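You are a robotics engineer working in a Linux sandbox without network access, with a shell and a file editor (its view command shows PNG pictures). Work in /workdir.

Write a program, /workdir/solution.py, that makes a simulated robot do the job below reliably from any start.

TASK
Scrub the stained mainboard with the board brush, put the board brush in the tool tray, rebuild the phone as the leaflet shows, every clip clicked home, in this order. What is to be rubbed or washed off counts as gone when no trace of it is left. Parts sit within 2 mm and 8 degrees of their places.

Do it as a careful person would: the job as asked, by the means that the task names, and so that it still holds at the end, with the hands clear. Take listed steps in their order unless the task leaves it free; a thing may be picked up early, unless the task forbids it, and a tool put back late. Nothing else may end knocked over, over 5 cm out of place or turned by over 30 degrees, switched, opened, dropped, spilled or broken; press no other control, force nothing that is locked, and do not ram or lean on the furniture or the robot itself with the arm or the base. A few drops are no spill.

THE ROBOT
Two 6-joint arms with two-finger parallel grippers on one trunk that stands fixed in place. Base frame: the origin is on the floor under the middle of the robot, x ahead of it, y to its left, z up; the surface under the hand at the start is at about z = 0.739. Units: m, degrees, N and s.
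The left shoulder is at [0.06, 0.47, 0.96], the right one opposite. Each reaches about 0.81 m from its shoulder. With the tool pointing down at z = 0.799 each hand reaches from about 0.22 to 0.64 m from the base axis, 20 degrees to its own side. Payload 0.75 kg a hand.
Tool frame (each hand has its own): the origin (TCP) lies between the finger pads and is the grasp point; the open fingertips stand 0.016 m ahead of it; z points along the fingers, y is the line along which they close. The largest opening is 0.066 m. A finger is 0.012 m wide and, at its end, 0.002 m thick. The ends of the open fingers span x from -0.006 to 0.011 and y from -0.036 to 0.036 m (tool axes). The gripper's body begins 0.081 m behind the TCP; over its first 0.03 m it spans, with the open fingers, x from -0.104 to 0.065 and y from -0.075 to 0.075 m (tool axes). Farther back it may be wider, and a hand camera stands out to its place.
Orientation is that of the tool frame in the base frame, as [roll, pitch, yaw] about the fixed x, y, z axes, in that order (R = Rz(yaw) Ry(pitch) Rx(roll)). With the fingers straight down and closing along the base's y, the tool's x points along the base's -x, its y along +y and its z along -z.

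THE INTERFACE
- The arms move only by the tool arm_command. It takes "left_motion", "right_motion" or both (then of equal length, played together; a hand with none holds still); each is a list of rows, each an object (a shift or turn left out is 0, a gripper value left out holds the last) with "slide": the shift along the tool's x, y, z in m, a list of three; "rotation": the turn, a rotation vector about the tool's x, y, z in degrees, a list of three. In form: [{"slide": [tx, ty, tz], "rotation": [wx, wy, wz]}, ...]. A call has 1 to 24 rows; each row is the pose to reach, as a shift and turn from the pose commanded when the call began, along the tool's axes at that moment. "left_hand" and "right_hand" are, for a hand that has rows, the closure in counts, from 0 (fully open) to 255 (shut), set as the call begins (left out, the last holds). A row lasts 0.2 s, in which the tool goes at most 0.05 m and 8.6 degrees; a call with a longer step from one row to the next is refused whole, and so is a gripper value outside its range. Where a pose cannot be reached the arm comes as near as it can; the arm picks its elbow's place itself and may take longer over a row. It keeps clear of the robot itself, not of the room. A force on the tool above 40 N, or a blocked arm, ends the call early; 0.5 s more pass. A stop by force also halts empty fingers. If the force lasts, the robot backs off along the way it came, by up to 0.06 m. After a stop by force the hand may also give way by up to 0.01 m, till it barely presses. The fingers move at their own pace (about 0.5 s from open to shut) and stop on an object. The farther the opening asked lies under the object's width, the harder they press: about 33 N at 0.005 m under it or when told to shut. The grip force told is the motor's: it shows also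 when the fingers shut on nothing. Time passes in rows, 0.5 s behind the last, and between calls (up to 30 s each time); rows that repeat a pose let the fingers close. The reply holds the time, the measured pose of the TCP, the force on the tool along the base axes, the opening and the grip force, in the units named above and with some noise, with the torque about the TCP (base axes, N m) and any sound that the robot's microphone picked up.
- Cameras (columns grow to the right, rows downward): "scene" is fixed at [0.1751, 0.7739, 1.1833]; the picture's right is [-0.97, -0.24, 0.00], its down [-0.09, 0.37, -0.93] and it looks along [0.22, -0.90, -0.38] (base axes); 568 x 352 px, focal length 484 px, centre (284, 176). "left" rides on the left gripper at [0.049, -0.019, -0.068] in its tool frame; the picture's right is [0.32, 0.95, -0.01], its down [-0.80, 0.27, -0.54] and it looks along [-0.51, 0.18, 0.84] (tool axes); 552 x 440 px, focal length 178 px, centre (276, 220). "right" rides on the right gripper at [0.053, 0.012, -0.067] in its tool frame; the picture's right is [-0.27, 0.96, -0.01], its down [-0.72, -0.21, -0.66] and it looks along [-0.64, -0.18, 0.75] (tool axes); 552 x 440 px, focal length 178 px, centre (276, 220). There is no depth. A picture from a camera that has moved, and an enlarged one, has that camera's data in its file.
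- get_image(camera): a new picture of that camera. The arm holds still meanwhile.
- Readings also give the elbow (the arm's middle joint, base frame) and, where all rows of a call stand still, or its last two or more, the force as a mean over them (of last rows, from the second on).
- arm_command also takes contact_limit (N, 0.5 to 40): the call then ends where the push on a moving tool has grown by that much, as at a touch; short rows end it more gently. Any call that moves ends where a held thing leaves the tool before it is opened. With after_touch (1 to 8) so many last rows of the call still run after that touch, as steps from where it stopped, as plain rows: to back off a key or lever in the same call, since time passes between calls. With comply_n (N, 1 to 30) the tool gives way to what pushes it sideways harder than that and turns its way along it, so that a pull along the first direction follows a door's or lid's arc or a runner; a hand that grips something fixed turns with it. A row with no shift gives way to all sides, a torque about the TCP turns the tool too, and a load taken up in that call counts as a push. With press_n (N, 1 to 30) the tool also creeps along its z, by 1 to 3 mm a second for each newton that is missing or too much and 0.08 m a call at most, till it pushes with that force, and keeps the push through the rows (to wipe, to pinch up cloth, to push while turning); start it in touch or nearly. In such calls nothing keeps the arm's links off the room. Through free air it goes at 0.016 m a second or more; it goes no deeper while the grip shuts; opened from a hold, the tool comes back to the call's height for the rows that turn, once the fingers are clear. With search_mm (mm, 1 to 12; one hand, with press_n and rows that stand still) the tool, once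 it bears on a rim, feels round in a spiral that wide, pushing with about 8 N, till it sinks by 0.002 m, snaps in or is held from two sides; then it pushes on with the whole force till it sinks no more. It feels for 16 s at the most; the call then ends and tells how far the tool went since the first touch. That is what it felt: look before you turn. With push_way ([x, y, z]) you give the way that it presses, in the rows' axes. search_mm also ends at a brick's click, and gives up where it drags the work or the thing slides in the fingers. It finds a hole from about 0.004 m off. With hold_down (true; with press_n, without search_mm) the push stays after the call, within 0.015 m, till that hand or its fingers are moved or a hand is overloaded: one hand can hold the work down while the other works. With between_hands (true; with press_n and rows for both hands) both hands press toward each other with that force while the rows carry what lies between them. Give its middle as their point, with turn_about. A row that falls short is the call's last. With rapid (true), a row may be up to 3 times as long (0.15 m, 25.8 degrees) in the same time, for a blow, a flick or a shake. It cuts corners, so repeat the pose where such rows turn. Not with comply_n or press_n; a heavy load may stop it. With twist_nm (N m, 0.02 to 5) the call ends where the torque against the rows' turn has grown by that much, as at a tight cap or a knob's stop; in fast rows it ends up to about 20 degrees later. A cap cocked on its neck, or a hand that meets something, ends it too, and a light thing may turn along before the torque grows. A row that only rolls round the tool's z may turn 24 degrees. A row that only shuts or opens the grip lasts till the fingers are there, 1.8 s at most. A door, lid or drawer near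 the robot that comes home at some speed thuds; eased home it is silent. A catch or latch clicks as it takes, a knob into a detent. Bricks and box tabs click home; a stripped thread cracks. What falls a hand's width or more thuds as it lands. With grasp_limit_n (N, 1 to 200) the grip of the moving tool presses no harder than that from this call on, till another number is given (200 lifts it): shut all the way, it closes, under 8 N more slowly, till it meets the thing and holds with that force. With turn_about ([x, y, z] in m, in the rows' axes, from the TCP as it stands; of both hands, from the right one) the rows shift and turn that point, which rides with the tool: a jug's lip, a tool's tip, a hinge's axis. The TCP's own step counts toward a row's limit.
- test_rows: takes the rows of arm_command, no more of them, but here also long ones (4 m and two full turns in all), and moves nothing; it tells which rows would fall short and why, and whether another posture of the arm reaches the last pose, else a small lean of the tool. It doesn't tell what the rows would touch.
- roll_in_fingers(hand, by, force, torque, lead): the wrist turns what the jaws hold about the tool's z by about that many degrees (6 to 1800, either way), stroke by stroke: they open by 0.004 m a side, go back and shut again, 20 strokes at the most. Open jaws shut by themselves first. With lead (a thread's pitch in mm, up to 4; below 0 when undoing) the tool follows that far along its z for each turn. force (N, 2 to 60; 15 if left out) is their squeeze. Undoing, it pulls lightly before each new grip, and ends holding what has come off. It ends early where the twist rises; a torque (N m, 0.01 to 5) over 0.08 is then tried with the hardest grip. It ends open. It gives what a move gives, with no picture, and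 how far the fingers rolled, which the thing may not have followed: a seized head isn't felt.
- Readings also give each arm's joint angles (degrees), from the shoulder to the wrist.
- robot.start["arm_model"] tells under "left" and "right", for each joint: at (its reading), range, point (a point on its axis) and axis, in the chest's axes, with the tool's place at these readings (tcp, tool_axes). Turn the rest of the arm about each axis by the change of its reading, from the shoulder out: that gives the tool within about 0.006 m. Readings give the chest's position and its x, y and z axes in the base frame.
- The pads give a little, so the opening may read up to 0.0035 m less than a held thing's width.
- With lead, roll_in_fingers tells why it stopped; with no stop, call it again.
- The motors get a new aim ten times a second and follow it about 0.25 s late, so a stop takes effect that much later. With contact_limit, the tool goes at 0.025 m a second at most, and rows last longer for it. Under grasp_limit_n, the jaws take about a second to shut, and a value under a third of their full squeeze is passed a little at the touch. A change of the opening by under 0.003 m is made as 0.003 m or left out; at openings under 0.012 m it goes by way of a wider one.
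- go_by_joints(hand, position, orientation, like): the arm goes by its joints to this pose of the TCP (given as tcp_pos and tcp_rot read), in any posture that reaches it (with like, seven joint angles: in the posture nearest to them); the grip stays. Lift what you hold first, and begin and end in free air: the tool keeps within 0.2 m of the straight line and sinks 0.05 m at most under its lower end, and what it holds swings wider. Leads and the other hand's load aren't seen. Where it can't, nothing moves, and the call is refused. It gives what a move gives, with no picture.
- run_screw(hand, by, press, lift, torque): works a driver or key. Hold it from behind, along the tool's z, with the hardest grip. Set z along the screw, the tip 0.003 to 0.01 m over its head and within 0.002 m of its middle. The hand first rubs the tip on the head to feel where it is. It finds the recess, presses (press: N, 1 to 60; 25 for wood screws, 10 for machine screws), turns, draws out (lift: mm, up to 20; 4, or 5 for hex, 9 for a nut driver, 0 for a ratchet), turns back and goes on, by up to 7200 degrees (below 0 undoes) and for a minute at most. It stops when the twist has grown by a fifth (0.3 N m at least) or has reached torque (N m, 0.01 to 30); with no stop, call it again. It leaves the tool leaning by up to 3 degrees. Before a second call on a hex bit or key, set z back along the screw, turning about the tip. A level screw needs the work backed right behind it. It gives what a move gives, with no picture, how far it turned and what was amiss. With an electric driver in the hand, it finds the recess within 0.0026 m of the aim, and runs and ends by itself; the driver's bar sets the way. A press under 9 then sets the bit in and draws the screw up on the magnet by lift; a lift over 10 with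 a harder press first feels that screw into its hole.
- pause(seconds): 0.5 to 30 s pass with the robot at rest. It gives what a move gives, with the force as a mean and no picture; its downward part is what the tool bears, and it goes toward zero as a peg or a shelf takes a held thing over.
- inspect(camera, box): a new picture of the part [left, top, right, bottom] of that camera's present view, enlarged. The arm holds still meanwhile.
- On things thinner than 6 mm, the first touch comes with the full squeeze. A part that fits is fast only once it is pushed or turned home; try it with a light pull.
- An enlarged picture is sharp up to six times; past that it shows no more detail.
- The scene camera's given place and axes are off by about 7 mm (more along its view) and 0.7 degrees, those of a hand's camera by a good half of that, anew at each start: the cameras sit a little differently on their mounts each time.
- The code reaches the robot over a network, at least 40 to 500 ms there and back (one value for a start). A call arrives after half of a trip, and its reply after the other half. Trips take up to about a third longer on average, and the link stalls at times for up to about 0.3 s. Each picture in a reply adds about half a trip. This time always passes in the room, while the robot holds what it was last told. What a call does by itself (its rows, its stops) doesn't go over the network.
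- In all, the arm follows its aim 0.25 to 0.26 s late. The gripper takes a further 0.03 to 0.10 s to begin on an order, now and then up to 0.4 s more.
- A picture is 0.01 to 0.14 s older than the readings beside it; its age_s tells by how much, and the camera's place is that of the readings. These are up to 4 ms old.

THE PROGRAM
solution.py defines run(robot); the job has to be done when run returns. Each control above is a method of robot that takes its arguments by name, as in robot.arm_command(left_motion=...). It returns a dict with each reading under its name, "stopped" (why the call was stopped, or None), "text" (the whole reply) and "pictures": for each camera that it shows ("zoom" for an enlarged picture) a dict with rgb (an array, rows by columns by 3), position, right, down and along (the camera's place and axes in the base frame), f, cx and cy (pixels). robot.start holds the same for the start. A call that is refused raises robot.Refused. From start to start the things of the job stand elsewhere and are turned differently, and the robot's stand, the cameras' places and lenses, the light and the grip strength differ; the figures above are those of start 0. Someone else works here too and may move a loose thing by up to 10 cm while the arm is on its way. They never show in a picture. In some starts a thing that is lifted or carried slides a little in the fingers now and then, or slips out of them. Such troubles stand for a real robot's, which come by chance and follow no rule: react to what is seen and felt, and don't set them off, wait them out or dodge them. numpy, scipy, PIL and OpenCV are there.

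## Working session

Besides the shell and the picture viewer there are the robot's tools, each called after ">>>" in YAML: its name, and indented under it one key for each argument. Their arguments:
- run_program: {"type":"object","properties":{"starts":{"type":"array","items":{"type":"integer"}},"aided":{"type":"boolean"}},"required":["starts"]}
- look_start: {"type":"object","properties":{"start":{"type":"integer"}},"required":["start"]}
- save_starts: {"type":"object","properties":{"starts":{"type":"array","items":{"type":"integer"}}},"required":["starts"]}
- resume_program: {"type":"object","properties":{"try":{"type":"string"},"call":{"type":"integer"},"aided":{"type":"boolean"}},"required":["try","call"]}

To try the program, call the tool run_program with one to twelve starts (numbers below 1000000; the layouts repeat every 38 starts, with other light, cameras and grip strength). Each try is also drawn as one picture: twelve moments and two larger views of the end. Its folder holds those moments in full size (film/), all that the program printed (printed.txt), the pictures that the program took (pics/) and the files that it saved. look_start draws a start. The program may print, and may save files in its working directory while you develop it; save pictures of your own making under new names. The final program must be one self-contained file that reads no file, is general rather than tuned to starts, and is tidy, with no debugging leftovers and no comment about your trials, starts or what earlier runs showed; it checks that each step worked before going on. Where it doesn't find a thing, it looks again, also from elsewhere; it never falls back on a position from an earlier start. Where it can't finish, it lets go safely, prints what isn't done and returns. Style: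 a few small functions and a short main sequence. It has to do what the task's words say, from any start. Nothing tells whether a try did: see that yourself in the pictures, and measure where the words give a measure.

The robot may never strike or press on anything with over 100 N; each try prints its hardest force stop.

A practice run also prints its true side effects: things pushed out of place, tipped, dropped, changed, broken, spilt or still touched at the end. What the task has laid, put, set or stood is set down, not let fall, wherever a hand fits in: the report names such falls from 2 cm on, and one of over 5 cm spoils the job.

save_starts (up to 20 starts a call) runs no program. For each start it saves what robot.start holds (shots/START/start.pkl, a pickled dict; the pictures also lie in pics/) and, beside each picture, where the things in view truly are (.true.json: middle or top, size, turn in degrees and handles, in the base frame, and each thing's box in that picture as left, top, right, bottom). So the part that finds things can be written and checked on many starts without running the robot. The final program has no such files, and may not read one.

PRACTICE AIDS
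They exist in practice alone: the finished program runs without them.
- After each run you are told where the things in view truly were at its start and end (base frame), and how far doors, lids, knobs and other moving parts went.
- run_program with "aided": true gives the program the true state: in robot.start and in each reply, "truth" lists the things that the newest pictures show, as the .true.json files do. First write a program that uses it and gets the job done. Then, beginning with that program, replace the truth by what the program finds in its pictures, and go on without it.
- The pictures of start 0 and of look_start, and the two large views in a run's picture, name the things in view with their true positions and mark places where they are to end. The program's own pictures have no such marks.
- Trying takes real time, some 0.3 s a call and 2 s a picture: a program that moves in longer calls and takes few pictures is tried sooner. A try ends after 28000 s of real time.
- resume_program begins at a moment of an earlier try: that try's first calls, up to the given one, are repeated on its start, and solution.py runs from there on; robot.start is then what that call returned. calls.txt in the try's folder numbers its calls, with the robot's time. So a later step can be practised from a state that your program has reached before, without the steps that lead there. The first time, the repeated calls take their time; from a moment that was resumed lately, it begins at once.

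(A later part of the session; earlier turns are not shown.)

```bash
cd /workdir && sed -n 1011,1480p solution.py
```

```text
        self.angles, self.force, self.opening = self.q, value("contact_force"), 1000 * value("opening")
        self.reply, self.view = reply, View()
        self.fuse()

    def fuse(self):
        """The joint angles that agree best with all readings taken at this posture."""
        back = inv(forward(self.side, self.angles))
        weight = np.sqrt(len(self.poses)) / np.array([.12, .12, .12, .05, .05, .05])
        miss = np.mean([as_vector(back @ T) for T in self.poses], 0)
        A = np.r_[jacobian(self.side, self.angles) * weight[:, None], np.eye(6) / 0.04]
        self.q = self.angles + np.linalg.lstsq(A, np.r_[miss * weight, np.zeros(6)], rcond=None)[0]

    @staticmethod
    def levers(q):
        return np.sin(np.radians([q[1] + 11, q[1] + q[2], q[1] + q[2] + q[4]]))

    def bending(self, q):
        """How each offset and bend of the error model shows in the joints."""
        return np.c_[np.eye(6), np.eye(6)[:, [1, 2, 4]] * (self.levers(q) - [.85, .95, 0])]

    def sensitivity(self):
        J = jacobian(self.side, self.q + self.offsets(self.q))
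        return np.c_[J @ self.bending(self.q), np.r_[self.tool[:3, :3].T, np.zeros((3, 3))]]

    def offsets(self, q):
        return self.bending(q) @ self.belief.state[self.slot[:9]]

    def pose_at(self, q):
        return pose(self.belief.state[self.slot[9:12]]) @ forward(self.side, q + self.offsets(q))

    def joints_for(self, T):
        q = inverse(self.side, pose(-self.belief.state[self.slot[9:12]]) @ T)
        return q - self.offsets(q - self.offsets(q))

    @property
    def tool(self):
        return self.pose_at(self.q)

    @property
    def tip(self):
        return apply(self.tool, TIP)

    @property
    def lowest(self):
        return lowest(self.tool, self.opening)

    @property
    def mount(self):
        return self.given_mount @ nudge(self.belief.state[self.slot[12:]])

    @property
    def eye(self):
        return self.tool @ self.mount

    # its camera

    def snap(self, point=None, size=0):
        """Add a picture to the view from this posture: whole, or enlarged to a patch of that size at the point."""
        if self.reply["time_s"] > PATIENCE:
            raise Hopeless("the job takes too long")
        while self.travel > 0.01:
            self.read(self.call("pause", seconds=0.5))
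        if point is None:
            picture = self.call("get_image", camera=self.side)["pictures"][self.side]
        else:
            seen = apply(inv(self.eye), point)
            scale = self.focal / max(seen[2], 10)
            half = self.middle * np.clip(size * scale / (2 * self.middle[1]), 1 / 6, 1)
            centre = np.clip(seen[:2] * scale + self.middle, half, 2 * self.middle - half)
            box = [float(v) for v in np.r_[centre - half, centre + half]]
            picture = self.call("inspect", camera=self.side, box=box)["pictures"]["zoom"]
        told = camera_pose(picture) @ inv(self.given_mount)
        self.mount_readings.append(as_vector(inv(told) @ self.poses[0]))
        self.poses.append(told @ nudge(np.mean(self.mount_readings, 0)))
        self.fuse()
        self.view.add(picture)

    def sight(self, hiding=()):
        """The view from this posture, but for what the fingers and these things hide, and its eye."""
        bodies = [apply(self.tool, blade) for blade in Fingers(self.opening).blades(60)]
        bodies += [apply(thing.place, thing.shape.hull + np.sign(thing.shape.hull) * [2.5, 2.5, 0]) for thing in hiding]
        self.view.screen_off([apply(inv(self.eye), body) for body in bodies])
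        return self.view, self.eye

    def hints(self, thing, within, yaws=(-6, -3, 0, 3, 6)):
        """Poses before the camera that a search for a thing finds within so many mm of its place."""
        (T, _, S), shape = self.belief.expect(self, thing), thing.shape
        ray = inv(T)[:3, 3]
        doubt = np.sqrt(ray @ S[:3, :3] @ ray) / (ray @ ray)
        planes = [pose(k * doubt * T[:3, 3]) @ T @ pose(shape.face * Z)
                  for k in ((-1.6, -0.8, 0, 0.8, 1.6) if doubt * shape.radius > 1.5 * shape.step else (0,))]
        return [None] + [Survey.near(self.view, plane, shape, within).find(shape, yaws)[0][1] for plane in planes]

    def see(self, thing, least=0.35, within=0, hiding=(), **options):
        """Match a thing in the pictures taken at this posture. Gives the share of its edges found, or 0."""
        if thing is not self.fingers:
            self.sight(hiding)
        return self.belief.observe(self, self.view, thing, least, self.hints(thing, within, **options) if within else [None])

    # its motion

    def dead_band(self, q):
        """What the friction's measure is multiplied by: the shoulder's grows with its load."""
        return np.array([1, -self.SAG[1] @ self.levers(q), 1, 1, 1, 1])

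    def lead(self, q, ways=0, force=np.zeros(3)):
        """The command that brings the joints, moving these ways, to these angles with the fingertips exerting a force."""
        force = force @ forward(self.side, q)[:3, :3]
        give = np.degrees(jacobian(self.side, q).T) @ np.r_[force, np.radians(np.cross(TIP, force))] / self.STIFFNESS
        return q + self.SAG @ self.levers(q) + self.trim + ways * self.friction * self.dead_band(q) + give

    def swing(self, T):
        """Go through free air by the joints. This also sets the command to a known pose."""
        q = self.lead(self.joints_for(T))
        aim = forward(self.side, q)
        angles = Rotation.from_matrix(aim[:3, :3]).as_euler("xyz", degrees=True)
        self.read(self.call("go_by_joints", hand=self.side, position=list(aim[:3, 3] / 1000), orientation=list(angles),
                            like=list(np.insert(q, 2, 0))))
        self.command, self.steady = q, False

    def send(self, commands, opening=None, **options):
        """Play rows of joint commands."""
        if opening is not None:
            options[f"{self.side}_hand"] = int(round(255 * np.clip(1 - opening / 66, 0, 1)))
        rows, self.steady = [self.command], self.steady and np.array_equal(commands[-1], self.command)
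        for q in np.minimum(commands, [360, self.LIFT_LIMIT, 360, 360, 360, 360]):
            n = rows_between(forward(self.side, rows[-1]), forward(self.side, q), 46, 8)
            rows += list(np.linspace(rows[-1], q, n + 1)[1:])
        for k in range(1, len(rows), 24):
            chunk, back = rows[k:k + 24], inv(forward(self.side, self.command))
            moves = [as_vector(back @ forward(self.side, q)) for q in chunk]
            options[f"{self.side}_motion"] = [{"slide": list(m[:3] / 1000), "rotation": list(m[3:])} for m in moves]
            self.read(self.call("arm_command", **options))
            self.command = self.q if self.reply["stopped"] else chunk[-1]
            if self.reply["stopped"] and (self.load or "left the tool" not in self.reply["stopped"]):
                raise Trouble(self.reply["stopped"])
            if self.load and self.opening < 2:
                raise Trouble(f"the {self.load.name} left the tool")
            if self.reply["stopped"]:
                return self.send(rows[k:])
            if "out of reach" in self.reply["text"]:
                self.swing(pose([2, 0, 2]) @ self.tool)

    def bearing(self, q, force):
        """The command under which the joints stay at these angles while the fingertips bear down with a force."""
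        return self.lead(q, np.sign(force) * np.eye(6)[1], -force * Z)

    def grip(self, opening, rows=3, force=0, **options):
        self.send([self.command if self.steady and not force else self.bearing(self.q, force)] * rows, opening, **options)

    def go(self, *goals, pace=30, force=0, **options):
        """Move the tool in straight lines through these poses, easing out of the first and into the last."""
        poses = [self.tool]
        for start, goal in zip([self.tool, *goals], goals):
            n = rows_between(start, goal, pace, 6.5)
            poses += [between(start, goal, step / n) for step in range(1, n + 1)]
        poses[1:1] = [between(*poses[:2], 0.3)]
        poses[-1:-1] = [between(*poses[-2:], 0.65)]
        path = [self.joints_for(T) for T in poses[1:]]
        ways = np.tanh(np.diff([self.q, *path], axis=0) / self.CREEP)
        self.send([self.lead(q, way, -force * Z) for q, way in zip(path, ways)], **options)

    def rise(self, height, pace=6):
        self.go(raised(self.tool, height), pace=pace)

    def adjust(self, step):
        """Make one small step of the joints, and learn their trim and friction from the miss."""
        before, way = self.q, np.tanh(step / self.CREEP)
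        command = self.lead(before + step, way)
        if abs(command - self.command)[:3].max() < 0.15 and not step[1]:
            # The motors ignore a command that barely changes, so vary the shoulder's within its dead band.
            command[1] += np.copysign(0.2, command[1] - self.command[1])
        self.send([command])
        self.steady = not step[:3].any()
        stuck = (abs(self.q - before) < 0.04) * [1, 1, 1, 0, 0, 1]
        miss, way = (before + step - self.q + 0.1 * way * stuck).clip(-.5, .5), way * self.dead_band(before)
        gain = (step != 0) / (self.trim_doubt + way ** 2 * self.friction_doubt + self.SCATTER ** 2)
        self.trim = (self.trim + gain * self.trim_doubt * miss).clip(-2.5 * self.SCATTER, 2.5 * self.SCATTER)
        self.friction = (self.friction + gain * self.friction_doubt * way * miss).clip(*np.outer([.5, 1.6], self.FRICTION))
        self.trim_doubt = self.trim_doubt * (1 - gain * self.trim_doubt) + (0.02 * self.FRICTION) ** 2
        self.friction_doubt = self.friction_doubt * (1 - gain * way ** 2 * self.friction_doubt) + (0.02 * self.FRICTION) ** 2

    def linearise(self, goal, points):
        """How the joints shift these points of the tool and turn the tool, and what of that is missing to a goal."""
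        T = self.tool
        J = np.kron(np.eye(2), T[:3, :3]) @ jacobian(self.side, self.q + self.offsets(self.q))
        levers = np.radians(np.dot(points, T[:3, :3].T))
        return (np.vstack([J[:3] + np.cross(J[3:].T, lever).T for lever in levers] + [J[3:]]),
                np.r_[(apply(goal, points) - apply(T, points)).ravel(), as_vector(goal @ inv(T))[3:]])

    def steer(self, goal, points, across, upright, tries, turn=2.5):
        """Adjust the joints till these points of the tool are within so many mm of where the goal has them."""
        scale = np.r_[np.tile([across, across, upright], len(points)), turn, turn, 2.5]
        self.trim_doubt = np.maximum(self.trim_doubt, (0.3 * self.SCATTER) ** 2)
        if rows_between(self.tool, goal, 15, 6) > 1:
            self.go(raised(self.tool, 12), raised(goal, 12), raised(goal, 4), pace=6)
        clicks = self.clicks
        for attempt in range(tries + 1):
            A, miss = self.linearise(goal, points)
            near = abs(miss / scale).max() < 1 + attempt / tries
            if near and self.steady or attempt == tries or self.clicks > clicks:
                return near
            if attempt == 3 and abs(miss[:-3]).max() > 3.5 + upright:      # the robot may have cut a command short
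                self.swing(raised(self.tool, 3))
            else:
                self.adjust(self.best_step(A / scale[:, None], miss / scale, near or attempt == tries - 1))

    @staticmethod
    def best_step(A, miss, wrist_only):
        """The step that removes the miss with the fewest of the three heavy joints, which stay put when unused."""
        for heavy in ((0, 0, 0), (0, 1, 0), (0, 0, 1), (1, 0, 0), (0, 1, 1), (1, 1, 0), (1, 1, 1)):
            used = A * [*heavy, 1, 1, 1]
            step = np.linalg.solve(used.T @ used + 0.3 * np.eye(6), used.T @ miss)
            if wrist_only or abs(A @ step - miss).max() < 0.85 - 0.15 * sum(heavy):
                break
        return step

    def push(self, force, T):
        """Bear down with this force on what holds the tool up at the pose T."""
        command = self.bearing(self.joints_for(T), force)
        self.send([(self.command + command) / 2, command])

    def drag(self, shift, turn, force=4):
        """Bear down lightly, and pull harder and harder till the fingertips have shifted and turned so far."""
        tips = fingertips(self.opening, 0)[1:3]
        goal = pose(self.tip + shift, turn * Z) @ pose(-self.tip) @ self.tool
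        way = unit(self.linearise(goal, tips)[1][:6])
        weight = np.r_[np.ones(6), 0.15, 0.15, 0.15]
        for pull in np.arange(0.5, 6, 0.6):
            A, miss = self.linearise(goal, tips)
            if miss[:6] @ way < 0.4:
                break
            A = A * weight[:, None] * [1, 0, 1, 1, 1, 1]     # the shoulder has too much friction for this
            step = np.linalg.solve(A.T @ A + 0.01 * np.eye(6), A.T @ (miss * [1, 1, 0, 1, 1, 0, 0, 0, 0.15]))
            self.send([self.lead(self.q + step, np.tanh(step / 0.2), pull * unit(shift) - force * Z)])


# ---------------------------------------------------------------- planning

CARRY = 46      # how high over the table the fingertips travel
BODY = np.c_[polygon(65, 25, 0, 50, -104, 25, -104, -25, 0, -50, 65, -25), np.full(6, -81)]    # the gripper's corners
CAMERA = np.array([51, 0, -68])
HOUSING = CAMERA + np.c_[box(29, 60), np.full(4, 7)]
SHANKS = np.concatenate([Fingers(20).blades(length) for length in (25, 50)])[:, [4, 7]].reshape(-1, 3)


def hand_angles(T):
    """The yaw, the lean and the bank of a tool pose."""
    return heading(T[:, 1]) - 90, heading(-T[2, [2, 0]]), np.degrees(np.arcsin(T[2, 1]))


def spread(poses, points):
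    """The points at each of many poses."""
    return points @ np.swapaxes(poses[..., :3, :3], -1, -2) + poses[..., None, :3, 3]


def off_trunk(T):
    """How far the gripper's body stays from the robot's own at these tool poses."""
    return (spread(T, BODY) @ [1, 0, 0.3]).min(-1) - 434


def strain(arm, T):
    """How awkward tool poses are for an arm; infinite where it cannot take them."""
    q = inverse(arm.side, T) - arm.offsets(np.array([0, 62, 45, 0, 45, 0]))
    _, lift, elbow, twist, bend, roll = np.moveaxis(abs(q), -1, 0)
    lean = np.degrees(np.arccos(np.clip(-T[..., 2, 2], -1, 1)))
    terms = [lean / 40, (55 - elbow) / 15, (lift - 64) / 4, twist / 70, (28 - bend) / 15, roll / 300, 1 - off_trunk(T) / 35]
    possible = np.all([lift < 70, elbow > 20, twist < 100, bend > 15, bend < 118, roll < 160, lean < 62, terms[-1] < 1], 0)
    return np.where(possible, np.square(np.maximum(terms, 0)).sum(0), np.inf)


def effort(bench, T):
    """The strain of tool poses for each arm; infinite too where the hand would meet the jig or the trays."""
    cost = np.array([strain(arm, T) for arm in bench.arms])
    some = np.isfinite(cost).any(0)
    x, y, z = np.moveaxis(spread(inv(bench.phone.pose) @ T[some], np.r_[BODY, HOUSING, SHANKS]), -1, 0)
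    blocked = ((abs(x) < 99.5) & (abs(y) < 57.5) & (z < 7)).any(1) | (z[:, :len(BODY)] < 16 - JIG).any(1)
    cost[:, some] += np.where(blocked, np.inf, 0)
    return cost


def aloft(arm, T, height=CARRY):
    """The pose, raised till the fingertips are this high, and clear of what lies beyond the trays."""
    _, y, z = apply(T, TIP) - [0, arm.work_y, arm.belief.table]
    return raised(T, max(z, height, CARRY + np.clip(y - 370, 0, 35)) - z)


def in_reach(arm, T, elbow=45):
    """The pose, shifted as far as it takes to keep the hand over the bench, and the elbow bent and off the wall."""
    T = pose([max(0, 25 - off_trunk(T)), max(0, arm.work_y - 420 - T[1, 3]), 0]) @ T
    inward = pose(-2 * unit((T[:3, 3] - SHOULDER[arm.side]) * [T[0, 3] > 330, 1, 0]))
    while arm.joints_for(T)[2] < elbow:
        T = inward @ T
    while arm.joints_for(T)[1] < -15:
        T = pose(5 * X) @ T
    return T


def route(arm, A, B):
    """Tool poses from A to B along which the wrist stays within its limits and a held thing stays level."""
    (yaw_a, *tilts_a), (yaw_b, *tilts_b) = hand_angles(A), hand_angles(B)
    q_a, q_b = arm.joints_for(A), arm.joints_for(B)
    turn = wrap(yaw_b - yaw_a)
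    for turn in (turn, turn - np.copysign(360, turn)):
        a, b = np.r_[apply(A, TIP), yaw_a, tilts_a], np.r_[apply(B, TIP), yaw_a + turn, tilts_b]
        stops = np.linspace(a, b, int(max(norm((b - a)[:3]) / 29, norm((b - a)[3:]) / 6.3)) + 2)
        path = [in_reach(arm, hand_pose(s[:3], *s[3:]), min(40, q_a[2], q_b[2])) for s in stops[1:-1]] + [B]
        q = np.array([q_a] + [arm.joints_for(T) for T in path])
        if abs(np.diff(q, axis=0)).max() < 45 and abs(q[1:, [3, 5]]).max() < 172 and q[:, 4].max() < 124:
            return path
    return None


def pinch(lean, depth):
    """The tool pose with the blades centred on the origin and their lowest corner so far under it."""
    T = hand_pose(0 * Z, 0, lean)
    T = raised(T, -depth - lowest(T))
    blade = apply(T, np.r_[BLADE_END[1:3], BLADE_END[1:3] + 30 * BLADE_TAPER[1:3]])
    corner = blade[:2, 2].argmin()
    sides = [np.interp(0, blade[i, 2] + [0, 1e-3, 2e-3], blade[i, 0]) for i in ([corner, 0, 2], [corner, 1, 3])]
    return pose(-np.mean(sides) * X) @ T


def on_posts(item, table):
    return tilt(item.pose) < 10 and item.pose[2, 3] - table > (POST + TRAY) / 2 and not item.on_jig


def ground(item, table):
    """The height of what is under the fingers beside an item."""
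    return (item.pose[2, 3] if tilt(item.pose) < 1.5 else item.foot) - (POST - TRAY) * on_posts(item, table)


def lies_true(item):
    """Whether an item is so large and flat that its tilt can be trusted, and the hand has to follow it."""
    return isinstance(item, Part) and not item.small


def grasps(bench, item):
    """All ways to pinch an item where it lies: tool poses, widths, and what speaks against each, anywhere and here."""
    options, floor, raised_up = [], ground(item, bench.belief.table), on_posts(item, bench.belief.table)
    for grip in item.grips[:2 if item.roll else None]:
        centre, closing = apply(item.pose, [grip.x, grip.y, item.waist]), (item.pose @ spin(grip.yaw * Z))[:3, 1]
        slope = closing[2] * (lies_true(item) and abs(closing[2]) < 0.55)
        slope, centre = slope + np.radians(grip.bank), centre - np.radians(abs(grip.bank)) * grip.width / 2 * Z
        jaws = pose(centre, (heading(closing) - 90) * Z) @ spin(np.degrees(np.arcsin(slope)) * X)
        fingers = Fingers(grip.width + 6).outline()[::7]
        at_corners = raised_up and item.fold == 24 and abs(wrap(heading(closing) - bench.post_yaw, 90)) > 14
        bottom = item.foot + 0.2 if at_corners else floor + abs(slope) * grip.width / 2 + 0.75 * item.chunky
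        for lean in range(-40, 51, 5):
            T = pinch(lean, min(item.depth, grip.depth, centre[2] - bottom))
            for flip, shift in product((0, 180), (0,) if item.thin else (0, -3.5, 3.5)):
                G = jaws @ spin(flip * Z) @ pose(shift * X) @ T
                on_item = inv(item.pose) @ G
                crowded = 1e3 * (grip.against >= 3) if raised_up or grip.bank else 25 * item.clutter(apply(on_item, fingers))
                missed = sum(np.exp(-(norm(as_vector(inv(on_item) @ M)[3:]) / 25) ** 2) for M in item.misses)
                edge_on = item.thin * (max(0, 28 - abs(apply(on_item, CAMERA)[2])) / 6) ** 2
                options.append((G, grip.width, grip.against + abs(shift) / 4,
                                15 * closing[2] ** 2 + crowded + 2 * missed + edge_on + 3 * at_corners))
    starts, widths, against, here = (np.array(column) for column in zip(*options))
    over = hindrance(bench.phone, starts, widths)
    starts[:, 2, 3] += np.minimum(over, item.shape.face / 3) * (len(item.misses) % 2 == 0)
    return starts, widths, against, here + over ** 2 + 2 * intrusion(bench.phone, starts, widths) ** 2


def intrusion(phone, T, widths):
    """How deep fingers that are open round things of these widths would be in the jig at the tool poses T."""
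    blades = np.array([np.vstack(Fingers(width + 7).blades(9) + Fingers(width + 7).blades(20)) for width in widths])
    x, y, z = np.moveaxis(spread(inv(phone.pose) @ T, blades), -1, 0)
    return np.min([98 - abs(x), 56 - abs(y), -1 - z], 0).max(-1).clip(0)


def hindrance(phone, T, widths):
    """How far fingers round things of these widths have to stay over the tool poses T, to clear what is in the phone."""
    tips = spread(inv(phone.pose) @ T, np.array([np.concatenate(Fingers(width + 3).blades(4)) for width in widths]))
    near, over = (abs(tips[..., :2]) < [80, 40]).all(-1).any(-1), np.zeros(T.shape[:-2])
    over[near] = np.maximum(0, -phone.shape.clearance(tips[near], 2.5))
    return over


def easiest(bench, cost, starts, ends, widths):
    """Of the ways to carry, indexed by arm, end and grasp, the cheapest that a wrist can follow."""
    for a, end, g in zip(*np.unravel_index(np.argsort(cost, None)[:150], cost.shape)):
        arm = bench.arms[a]
        if np.isfinite(cost[a, end, g]) and route(arm, aloft(arm, starts[g]), aloft(arm, ends[end, g])):
            return Carry(arm, starts[g], widths[g], ends[end, g], end, cost[a, end, g])
    return Carry(None, None, 0, None, 0, np.inf)


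Carry = namedtuple("Carry", "arm start width end goal cost")


def plan_carry(bench, item, goals, stops=()):
    """The first leg of the easiest way to one of the goals, if need be by way of stops on the table."""
    starts, widths, against, here = grasps(bench, item)
    ends = np.array([*goals, *stops])[:, None] @ inv(item.pose if lies_true(item) else level(item.pose)) @ starts
    cost, is_stop = effort(bench, ends), np.arange(len(ends)) >= len(goals)
    flat_view = np.maximum(0, 38 - ends[~is_stop][..., 2, :3] @ (CAMERA - TIP)) * isinstance(item, Part)
    cost[:, ~is_stop] += ((hindrance(bench.phone, ends[~is_stop], widths) / 3) ** 2 + (flat_view / 5) ** 2
                          + np.where(against < SKEW, 0, np.inf))
    rest = np.array([4 * (tilt(goal) > 3) for goal in goals] + [np.inf] * len(stops), float)
    for _ in range(2):
        onward = (cost + rest[:, None]).min(1, keepdims=True) + against
        rest[is_stop] = 1.5 + 1.5 * item.thin + 2 * item.stops_made + (cost + onward).min((0, 2))[is_stop]
    rest += norm(ends[:, 0, :3, 1] - starts[0, :3, 1], axis=1) * item.shape.radius / 150
    return easiest(bench, (effort(bench, starts) + against + here)[:, None] + cost + rest[:, None], starts, ends, widths)


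def plan_turn(bench, item, stops):
    """The carry to one of the stops that turns an item farthest toward upright."""
    starts, widths, against, here = grasps(bench, item)
    options = [(stop[:3, 3] + height * Z, heading(stop[:3, 3] - shoulder), lean) for stop in stops[::len(stops) // 6 + 1]
               for shoulder in SHOULDER.values() for lean in range(-45, 61, 5) for height in (8, 14, 20)]
    ends = np.array([hand_pose(*option) for option in options])
    up = unit(item.pose[:3, 2] @ starts[:, :3, :3] * [1, 0, 1])
    askew = np.degrees(np.arccos(np.clip(ends[:, 2, :3] @ up.T, -1, 1)))
    release = effort(bench, ends) + [(tip[2] - bench.belief.table) / 15 for tip, _, _ in options]
    cost = (effort(bench, starts) + against + here)[:, None] + release[..., None] + askew / 12 + 5 * (askew > 91)
    return easiest(bench, cost, starts, np.broadcast_to(ends[:, None], (*askew.shape, 4, 4)), widths)


def plan_leg(bench, item, goals):
    """The next carry on an item's way to one of the goals, and whether it is the last."""
    if tilt(item.pose) > (12 if item.shape.radius < SHORT else 50):
        return plan_turn(bench, item, bench.stops(item)), False
    if tilt(item.pose) > 12:
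        return plan_carry(bench, item, bench.stops(item)), False
    carry = plan_carry(bench, item, goals)
    if carry.cost > 3 + 2 * item.stops_made:
        carry = plan_carry(bench, item, goals, bench.stops(item))
    item.stops_made += carry.arm is None or carry.goal >= len(goals)
    return carry, carry.goal < len(goals)


def plan_touch(bench, part):
    """The arm, the tool pose and the opening that best bring a corner of each fingertip onto a part in the phone."""
    T = bench.phone.pose @ part.nearest_seat(inv(bench.phone.pose) @ part.pose)
    point = np.r_[apply(part.pose, part.button)[:2], apply(T, part.button)[2]]
    yaws, leans = np.transpose(list(product(range(0, 360, 15), (-20, -12, 12, 16, 20, 25, 30, 35, 40, 45, 50))))
    poses = np.array([hand_pose(point, heading(part.pose[:, 0]) + yaw, lean) @ pose([-TIP_WIDTH / 2 * np.sign(lean), 0, 0.2])
                      for yaw, lean in zip(yaws, leans)])
    openings = [(part.span / (abs(spin(yaw * Z)[:2, 1]) + 1e-6)).min() for yaw in yaws]
    room = np.array([bench.phone.shape.clearance(apply(inv(bench.phone.pose) @ G, Fingers(opening).outline()[::3]), 1.5)
                     for G, opening in zip(poses, openings)])
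    twisting = np.ptp(part.span) * ((yaws % 90 > 0) + abs(np.sin(np.radians(2 * yaws))) * openings / 20)
    cost = (effort(bench, poses) + 3 * np.minimum(room - 0.3, 0) ** 2 + twisting
            + [np.minimum(strain(arm, raised(poses, -30)), 20) + 0.5 * (arm is not bench.arm) for arm in bench.arms])
    if not np.isfinite(cost.min()):
        raise Trouble(f"no fingertip gets to the {part.name}")
    a, k = np.unravel_index(cost.argmin(), cost.shape)
    return bench.arms[a], poses[k], openings[k]


# ---------------------------------------------------------------- handling

JIG_PLAY = [.5, .5, 0, 0, 0, .4]    # how far a touch may shift and turn the frame in the jig


def travel(arm, T, **options):
    """Bring the tool to a pose over the things on the table."""
    start, end = aloft(arm, arm.tool), aloft(arm, T)
    path = route(arm, start, end)
    if path:
        arm.go(start, *path, pace=16 if arm.load else 30, **options)
    elif arm.load:
        raise Trouble(f"the wrist cannot turn the {arm.load.name} that far")
    else:
        arm.go(in_reach(arm, aloft(arm, start, 130)))
        arm.swing(in_reach(arm, aloft(arm, end, 130)))
        arm.go(end, **options)
    if T[2, 3] < end[2, 3] - 1:
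```

```bash
cd /workdir && sed -n 1481,1900p solution.py
```

```text
        arm.go(T, pace=10)


def overlook(arm, point, distance, turn=0, least_lean=0):
    """A tool pose that points at the point from this high over it, leaning as little as the arm's reach allows."""
    yaw = heading(point - SHOULDER[arm.side])
    options = np.array([hand_pose(point, yaw, lean) @ spin(turn * Z) @ pose([-8, 0, -distance / np.cos(np.radians(lean))])
                        for lean in range(least_lean, 55, 5)])
    return in_reach(arm, options[np.argmin(strain(arm, options) + np.arange(len(options)) / 4)], 30)


def viewpoint(arm, T, point, side):
    """A tool pose turned like T, from which the camera sees the point past the fingers, so many degrees to one side."""
    ray = T[:3, :3] @ np.tan(np.radians([-12, side, 45]))
    for _ in range(3):
        T = aloft(arm, T)
        way = point - (T @ arm.mount)[:3, 3]
        T = pose(way - ray * way[2] / ray[2]) @ T
    return in_reach(arm, T, 30)


def look(arm, thing, **options):
    arm.snap(thing.middle, 2 * thing.shape.radius + 16 + 2 * options.get("within", 0))
    return arm.see(thing, **options)


def follow(arm, thing):
    """Look at a thing again, trusting this view most for where it lies across."""
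    arm.belief.loosen(thing.slot, [.5, .5, .1 if thing.landmark else .2, 0, 0, .2])
    if not look(arm, thing, least=0.25):
        raise Trouble(f"the {thing.name} is not where it was")


def examine(arm, thing, T, hiding=(), spare=0):
    """Measure where a thing is from two places, with the hand turned as in T. So many of the views may fail.

    A load is kept on the robot's side of the thing, where the table is within reach.
    """
    for side, within in zip(np.copysign([32, 12], T[0, 1]) if arm.load else (-20, 20), (12, 5)):
        travel(arm, viewpoint(arm, T, apply(T, TIP), side), opening=None if arm.load else 66)
        if thing.shape.radius > 60:
            arm.snap(apply(T, TIP), 100)
        if not thing.landmark:
            arm.belief.loosen(thing.slot, [.4, .4, .4, .05, .05, .1])
        spare -= not look(arm, thing, within=within, hiding=hiding)
        if spare < 0:
            raise Trouble(f"the {thing.name} is not where it was")


def tied(T, thing):
    """A function that gives the pose T, shifted and turned about the vertical as the thing has been since."""
    then = thing.pose
    return lambda: pose(thing.pose[:3, 3], heading((thing.pose @ inv(then))[:, 0]) * Z) @ pose(-then[:3, 3]) @ T


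def alight(arm, T, allowed):
    """Set the fingertips down lightly from just over the pose T, and again if they land more than so many mm off."""
    aim = raised(T, 5)
    for slack in (0, 0.1, 0.2, 0.4, 0.7, np.inf):
        arm.steer(aim, fingertips(arm.opening, 0), 0.6, 1, 15)
        arm.rise(apply(T, TIP)[2] - arm.tip[2] - 0.5, pace=3)
        miss = (arm.tip - apply(T, TIP)) * [1, 1, 0]
        if norm(miss) < allowed + slack:
            break
        aim = pose(-0.5 * miss.clip(-2, 2)) @ aim
        arm.rise(5)
    arm.push(2.5, raised(arm.tool, min(0, apply(T, TIP)[2] + 1.5 - arm.tip[2])))


def feel_ground(arm, item):
    """Set the open fingers down on either side of an item, and so learn how high it lies."""
    floor = ground(item, arm.belief.table)
    arm.rise(floor + 0.5 - arm.lowest, pace=4)
    arm.push(5, arm.tool)
    if (-1.2 if item.on_jig else -3) < arm.lowest - floor < 3:
        arm.belief.feel(item, arm.lowest - floor)
    arm.push(0.5, arm.tool)


def feel_middle(arm, part, T):
    """Touch the middle of a broad part with the hand turned as in T, and so learn how high it lies."""
    button = apply(part.pose, part.button)
    T = pose(button - apply(T, TIP)) @ T
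    higher = touch(arm, raised(T, button[2] - lowest(T)), 20)
    arm.belief.feel(part, higher)
    arm.rise(12, pace=5)


def reach_round(item, carry, phone):
    """Bring the open fingers round an item. Gives the pose in the tool's axes that it will have once they shut."""
    arm, table, pads = carry.arm, carry.arm.belief.table, fingertips(carry.width)
    raised_up, is_part = on_posts(item, table), isinstance(item, Part)
    in_phone = item.on_jig and item.foot > table + JIG + 1.5
    landmark = phone if in_phone and item.chunky else item      # single views mistake the frame's ribs for such a part
    grasp, place, item.laid = tied(carry.start, landmark), tied(item.pose, landmark), False
    item.misses.append(inv(item.pose) @ grasp())
    examine(arm, landmark, grasp())
    flat = abs(wrap(tilt(item.pose), 180)) < max(3, 150 / max(15, item.shape.radius))
    if raised_up and item.broad:
        feel_middle(arm, item, grasp())
    opening = carry.width + 8 + 5 * raised_up - 3 * in_phone
    above = 3 + apply(item.pose, item.shape.hull)[:, 2].max() - lowest(grasp(), opening * flat)
    travel(arm, raised(grasp(), above + 2), opening=opening)
    follow(arm, landmark)
    arm.steer(raised(grasp(), above), pads, 1, 2, 15, turn=0.6 if item.thin else 2.5)
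    if norm(arm.tip - apply(raised(grasp(), above), TIP)) > 3.5:
        raise Trouble(f"the fingers do not get over the {item.name}")
    item.loose = True
    if is_part and flat and (item.thin or not in_phone) and not (raised_up and item.shape.radius > 40):
        feel_ground(arm, item)
    goal = lowest(grasp(), opening)
    if item.thin and not flat:
        arm.rise(goal - 1.5 - item.broad * min(len(item.misses), 3) - arm.lowest, pace=3)
    elif goal > ground(item, table) + 0.6 or abs(arm.lowest - goal) > 1.5:
        arm.rise(goal - arm.lowest, pace=4)
        follow(arm, landmark)
        upright = 0.7 if goal < item.foot - 1 else 0.4 - 0.18 * item.thin + item.roughness[2]
        arm.steer(grasp(), pads * [0.3, 0.5, 1], 0.7 if item.small else 1.3, upright, 20)
        if norm(arm.tip - apply(grasp(), TIP)) > (2.5 if raised_up else 5):
            raise Trouble(f"the fingers do not get round the {item.name}")
    else:
        follow(arm, landmark)
        if item.small and norm((arm.tip - apply(grasp(), TIP))[:2]) > 0.8:
            arm.rise(5)
            alight(arm, grasp(), 0.7)
        elif item.thin and abs(arm.tool[2, 1] - grasp()[2, 1]) * carry.width > 0.15:
            arm.steer(raised(grasp(), 1.2), fingertips(13 * carry.width, 0), 2, 0.8, 12)
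            feel_ground(arm, item)
    if landmark is phone:
        item.pose = place()
    return nudge(as_vector(inv(arm.tool) @ grasp()) * [1, 0, 1, 0, 1, 0]) @ inv(grasp()) @ item.pose


def pick(item, carry, phone):
    """Pinch an item as planned, and lift it. Tells whether the fingers have it squarely."""
    arm, held = carry.arm, reach_round(item, carry, phone)
    height, grounded = arm.tip[2], arm.lowest < ground(item, arm.belief.table) + 0.5 + 7 * item.broad * abs(arm.tool[2, 1])
    arm.grip(0, 6, force=3 * grounded, grasp_limit_n=15)
    squarely = abs(arm.opening + 0.7 - carry.width) < (1.5 if item.small or item.on_jig else 3.5)
    on_table = item.foot < arm.belief.table + POST - 4
    if not (0.5 * min(carry.width, 12) < arm.opening < carry.width + 2.5 and (squarely or on_table)):
        raise Trouble(f"the fingers missed the {item.name}")
    arm.belief.put(item, held, item.roughness + [.5, .5, .2, 1, 1, 1.5], arm)
    arm.load, item.last_view = item, None
    look(arm, item)
    arm.rise(20)
    if arm.tip[2] < height + 14.5:
        arm.rise(height - arm.tip[2], pace=4)
        let_go(arm, item.place, np.full(6, 3))
        raise Trouble(f"the {item.name} does not come away freely")
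    item.misses, item.sightings, item.traces = [], [], []
    return squarely


def unmoved(item, view, T):
    """Whether the edges about a small item in the fingers look as they did in the last view of it."""
    before, item.last_view = item.last_view, view
    if before is None or not item.small:
        return False
    before.screens = view.screens
    then, now = (Edges(each, item.shape.edges(inv(T)[:3, 3]), T, 1.5, 0.12).score.ravel() for each in (before, view))
    return len(then) == len(now) > 0 and np.corrcoef(then, now)[0, 1] > 0.3


def check_load(arm):
    """Measure how the load sits in the fingers, where it may have slid."""
    item, before = arm.load, arm.load.pose
    slide = adjoint(inv(item.pose) @ pose(TIP - 2 * Z)) * [3, 0.5, 3, 3, 12, 3]
    arm.snap(item.middle, 2 * item.shape.radius + 22)
    (T, _, S), view = arm.belief.expect(arm, item), arm.sight()[0]
    still = fit(view, item.shape, T, S + 0.04 ** 2 * slide @ slide.T)[0]
    slid = max(fit(view, item.shape, T, S + slide @ slide.T, hint)[0] for hint in arm.hints(item, 9))
    farther = (0.2, 1) if unmoved(item, view, T) else (1,)
    for share in farther if slid > max(0.4, still + 0.15) else (0.04, 0.2, 1):
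        arm.belief.loosen(item.slot, share * slide)
        if arm.see(item, 0.18, within=9 * (share == 1)):
            break
    else:
        raise Trouble(f"the {item.name} is not to be seen in the fingers")
    if tilt(inv(before) @ item.pose) > 22:
        raise Trouble(f"the {item.name} has swung round in the fingers")


def let_go(arm, T, doubt):
    """Open the fingers a little, expect their load at T, and draw them away: sideways first, if one is under it."""
    item, arm.load = arm.load, None
    arm.belief.put(item, T, doubt)
    arm.grip(arm.opening + 4.5 + 5 * item.roughness[1])
    if abs(hand_angles(arm.tool)[2]) > 30:
        arm.go(pose(-25 * unit(arm.tool[:3, 2] * [1, 1, 0]) + 3 * Z) @ arm.tool, pace=4)
    arm.rise(15)


def set_down(arm, T, floor):
    """Bring the load to the tool pose T, or as near as keeps it and the fingers just off the floor, and let it go."""
    item = arm.load
    bottom = apply(T, np.vstack([apply(item.pose, item.shape.hull), *Fingers(arm.opening).blades(0)]))[:, 2].min()
    T = raised(T, max(0, floor + 0.5 - bottom))
    travel(arm, raised(T, 8))
    arm.steer(raised(T, 6), [TIP], 3, 2, 5)
    arm.rise(apply(T, TIP)[2] - arm.tip[2], pace=3)
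    let_go(arm, raised(item.place, floor - item.foot), [2, 2, 1, 3, 3, 3])


def rub(arm, spot, width=25):
    """Stroke the held brush to and fro along the x of the pose spot, working across this width."""
    held = inv(arm.load.pose @ BRISTLES[arm.load.roll])
    T = spot @ pose(-width / 2 * Y) @ held
    travel(arm, raised(T, 10), opening=0, grasp_limit_n=200)
    arm.steer(raised(T, 6), [TIP], 1.5, 2, 6)
    arm.rise(-9, pace=3)
    arm.push(3, arm.tool)
    spot = raised(spot, arm.tip[2] - apply(T, TIP)[2])
    floor = arm.tip[2] - 3
    strokes = [spot @ pose([13 * (-1) ** k, y, 0]) @ held
               for k, y in enumerate(np.arange(-width / 2 - 2, width / 2 + 4, 0.5).clip(-width / 2, width / 2 + 1))]
    for k in range(0, len(strokes), 7):
        arm.go(*strokes[k:k + 7], pace=7, force=3)
        if arm.tip[2] < floor or arm.opening < 3.5:
            raise Trouble(f"the {arm.load.name} gives way in the fingers")
    arm.rise(12, pace=4)
    check_load(arm)


def lay_in(arm, phone, seat):
    """Hold the load just over its seat in the phone and let it go; at once, should its clip take it."""
    part, corners, clicks = arm.load, arm.load.shape.corners(), arm.clicks
    gap, play = 1.5, 0.7 if part.thin and part.clip else 0.5

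    def over(gap):
        T = seat @ inv(part.pose)
        points = np.vstack([apply(T, Fingers(arm.opening + wider).outline()) for wider in (0, 2.5, 4.5)]
                           + [apply(seat, part.shape.hull)])
        return phone.pose @ raised(T, gap + max(1.8, -phone.shape.clearance(points, 1)))

    def in_line():
        if arm.clicks > clicks:
            return True
        arm.snap((phone.pose @ seat)[:3, 3], 120)
        check_load(arm)
        arm.belief.loosen(phone.slot, [.2, .2, 0, 0, 0, .15])
        arm.see(phone, hiding=[part])
        if tilt(inv(arm.tool) @ over(gap)) > 5 and np.isinf(strain(arm, over(gap))):
            raise Trouble(f"the {part.name} has swung round in the fingers")
        return abs(apply(part.place, corners) - apply(phone.pose @ seat, corners))[:, :2].max() < play

    arm.belief.loosen(phone.slot, JIG_PLAY)
    examine(arm, phone, over(20), [part], spare=1)
    part.laid = True
    travel(arm, over(6))
    in_line()
    for _ in range(0 if arm.clicks > clicks else 3):
        if not arm.steer(over(gap), apply(part.pose, corners), 0.6 * play, 0.9, 25):
            gap += 0.6
        if in_line():
            break
    let_go(arm, phone.pose @ raised(seat, 1.4), [.7, .7, 1.5, 3, 3, 2])


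def misfit(arm, phone, part):
    """Look at a part in the phone from three sides. Gives the motion from its seat to where it lies, if it is seen."""
    shape, seat, sights = part.shape, part.nearest_seat(inv(phone.pose) @ part.pose), []
    arm.belief.loosen(phone.slot, JIG_PLAY)
    for turn in np.array([100, 0, -100]) * np.copysign(1, arm.q[5] * MIRROR[arm.side][5]):
        T = overlook(arm, part.middle, 30 + shape.radius / 2, turn)
        travel(arm, viewpoint(arm, T, part.middle, 20), opening=66)
        arm.snap(part.middle, 2 * shape.radius + 24)
        seen = look(arm, phone, within=4, hiding=[part])
        sights.append((arm.sight()[0], inv(phone.seen) if seen else inv(phone.pose) @ arm.eye))
    view, eye = sights[0]
    survey = Survey.near(view, inv(eye) @ raised(seat, shape.face + 1), shape, 5)
    starts = seat, inv(phone.pose) @ part.pose, eye @ survey.find(shape, range(-24, 25, 3))[0][1]
    doubt = 1.2, 1.2, .6, 40 / shape.radius, 40 / shape.radius, 3
    quality, T = max((triangulate(shape, sights, start, 0.5, doubt) for start in starts), key=first)
    if quality < (0.33 if shape.radius < SHORT else 0.48):
        return None
    arm.belief.put(part, phone.pose @ T, np.ones(6))
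    return as_vector(inv(seat) @ T) * [1, 1, 1, 1, 1, part.fold < 24]


def touch(arm, T, opening):
    """Bear down lightly with the fingertips at the pose T. Gives how far over it they come to rest."""
    arm.grip(opening, 8)
    travel(arm, raised(T, 6))
    alight(arm, T, 1 + opening / 35)
    return arm.lowest - lowest(T)


def press(arm, limit):
    """Bear down harder and harder, up to a force or a step past a click, or till the fingertips slide off."""
    T, clicks = arm.tool, arm.clicks
    for force in range(7, limit + 10, 5):
        clicked = arm.clicks > clicks
        arm.push(force, T)
        if clicked or arm.force[2] > limit or norm(arm.tip - apply(T, TIP)) > 3.5:
            break
    arm.push(0, T)


# --------------------------------------------------------------- the bench

ROUGHLY = 21     # how far off a scan may place a thing
Finding = namedtuple("Finding", "score pose roll sights")


class Scan:
    """A sharp picture of a square of the table from high above, kept to be searched."""

    def __init__(self, arm, aim, height=290, turn=0):
        aim, self.half = np.r_[aim[:2], arm.belief.table + POST], 0.43 * (height + 85)
        travel(arm, overlook(arm, aim, height, turn), opening=66)
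        self.plane = pose(aim - self.half / 5 * unit(arm.tool[:3, 0] * [1, 1, 0]))
        arm.snap()
        for corner in box(self.half, self.half):
            arm.snap(apply(self.plane, [*corner, 0]), 1.3 * self.half)
        self.view, eye = arm.sight()[0].flattened(inv(arm.eye) @ self.plane, self.half + 35, 0.7)
        self.eye = arm.eye @ eye
        self.spots = self.survey(1.6).spots(8)

    def survey(self, cell):
        survey = Survey(self.view, inv(self.eye) @ self.plane, self.half + 30 * cell, cell)
        survey.background = TRAY_WHITE
        return survey

    def find(self, thing):
        """Where a thing may lie, as (likeness, pose)."""
        shape, lies = thing.shape, thing.lies(1.6)
        if shape.radius < 12:
            found = [max((Survey(self.view, spot, 16, 0.7, shade).find(shape, yaws, 1, attitude)[0]
                          for attitude, yaws in lies[:2] for shade in (1, 0.6)[:1 + thing.loose]), key=first)
                     for spot in self.spots]
            found += self.survey(1).find(shape, lies[0][1], 2) if thing.loose else []
        else:
            found = self.survey(np.clip(shape.radius / 30, 1.2, 2)).find(shape, lies[0][1], 2)
        return [(likeness, self.eye @ T) for likeness, T in found]


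class Watch:
    """A sight of the table all along the way of a carry, to tell by later where a thing has got to."""

    def __init__(self, item, carry):
        self.item, self.arm, self.origin = item, carry.arm, item.middle
        self.ends = np.array([item.middle, apply(carry.end, TIP)])
        self.ends[:, 2] = carry.arm.belief.table + POST
        self.before = self.look()

    def look(self):
        arm, middle, way = self.arm, self.ends.mean(0), self.ends[1] - self.ends[0]
        travel(arm, overlook(arm, middle, 260, wrap(heading(middle - SHOULDER[arm.side]) + 90 - heading(way), 180)), opening=66)
        arm.snap()
        for point in np.linspace(*self.ends, 1 + round(norm(way) / 150)):
            arm.snap(point, 280)
        return arm.sight()

    def changes(self):
        """Points at which something has come or gone, the thing's old place last."""
        radius, after = self.item.shape.radius, self.look()
        points = changes(self.before, after, pose(self.ends.mean(0)), np.ptp(self.ends, axis=0).max() / 2 + 160, radius)
        return sorted(points[:4], key=lambda point: norm((point - self.origin)[:2]) < 3 + radius / 2)


def within_reach(point):
    return point[0] > 210 and min(norm((point - shoulder)[:2]) for shoulder in SHOULDER.values()) < 770


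def candidates(scans, thing, passed):
    """Points where the scans suggest a thing, the likeliest first, but none near the points passed."""
    points = []
    for _, T in sorted((found for scan in scans for found in scan.find(thing)), key=first, reverse=True):
        if within_reach(T[:3, 3]) and all(norm((T[:3, 3] - point)[:2]) > 12 for point in points + passed):
            points.append(apply(T, thing.shape.face * Z))
    return points


class Bench:
    """The two arms and what they know of the things before them."""

    def __init__(self, robot):
        self.belief = Belief(739)
        self.arms, self.arm = [Arm(robot, self.belief, side) for side in ("left", "right")], None
        self.phone, self.parts = Thing("phone frame", Shape(JIG_TOP + FRAME)), phone_parts()
        self.brush = Item("board brush", 1, HANDLE_GRIPS, 8, 5)
        self.brush.roughness = np.array([1.5, 0.7, 1.5, 8, 1, 0.7])
        self.brush.sides = {roll: Shape(prisms) for roll, prisms in BRUSH_SIDES.items()}
        self.fitted, self.scans, self.emptied, self.room, self.watch = {}, [], [], None, None
        self.post_yaw = None    # how the square posts under the small parts are turned

    @property
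    def clicks(self):
        return sum(arm.clicks for arm in self.arms)

    def use(self, arm):
        """Make this the working arm, and take the other one out of its way."""
        if arm is not self.arm:
            if self.arm:
                self.arm.go(aloft(self.arm, self.arm.tool), in_reach(self.arm, aloft(self.arm, self.arm.tool, 130), 60))
            self.arm = None
            for each in sorted(self.arms, key=lambda a: a is arm):
                each.swing(hand_pose([330, (0.6 if each is arm else 0.85) * SHOULDER[each.side][1], 930], 0))
            self.arm = arm
        return arm

    def arm_for(self, point):
        spans = [norm((point - SHOULDER[arm.side])[:2]) for arm in self.arms]
        return self.use(self.arm if self.arm and spans[self.arms.index(self.arm)] < 640 else self.arms[np.argmin(spans)])

    def turn_to(self, part):
        """From now on, expect the phone to show all that has been fitted but this part."""
        others = [prisms for name, prisms in self.fitted.items() if name != part.name]
        self.phone.shape = Shape(sum(others, JIG_TOP * part.broad + FRAME))

    def find_phone(self, arm):
        for aim in ((440, -50), (420, -250), (420, 150)):
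            for _, T in Scan(arm, aim).find(self.phone):
                self.belief.put(self.phone, raised(T, self.belief.table + JIG - T[2, 3]), [30, 30, 0, .02, .02, 5])
                travel(arm, overlook(arm, T[:3, 3], 160))
                if look(arm, self.phone, least=0.55, within=40, yaws=np.add.outer([0, 180], [-6, -3, 0, 3, 6]).ravel()):
                    return
        raise Trouble("the phone frame is not to be seen")
```

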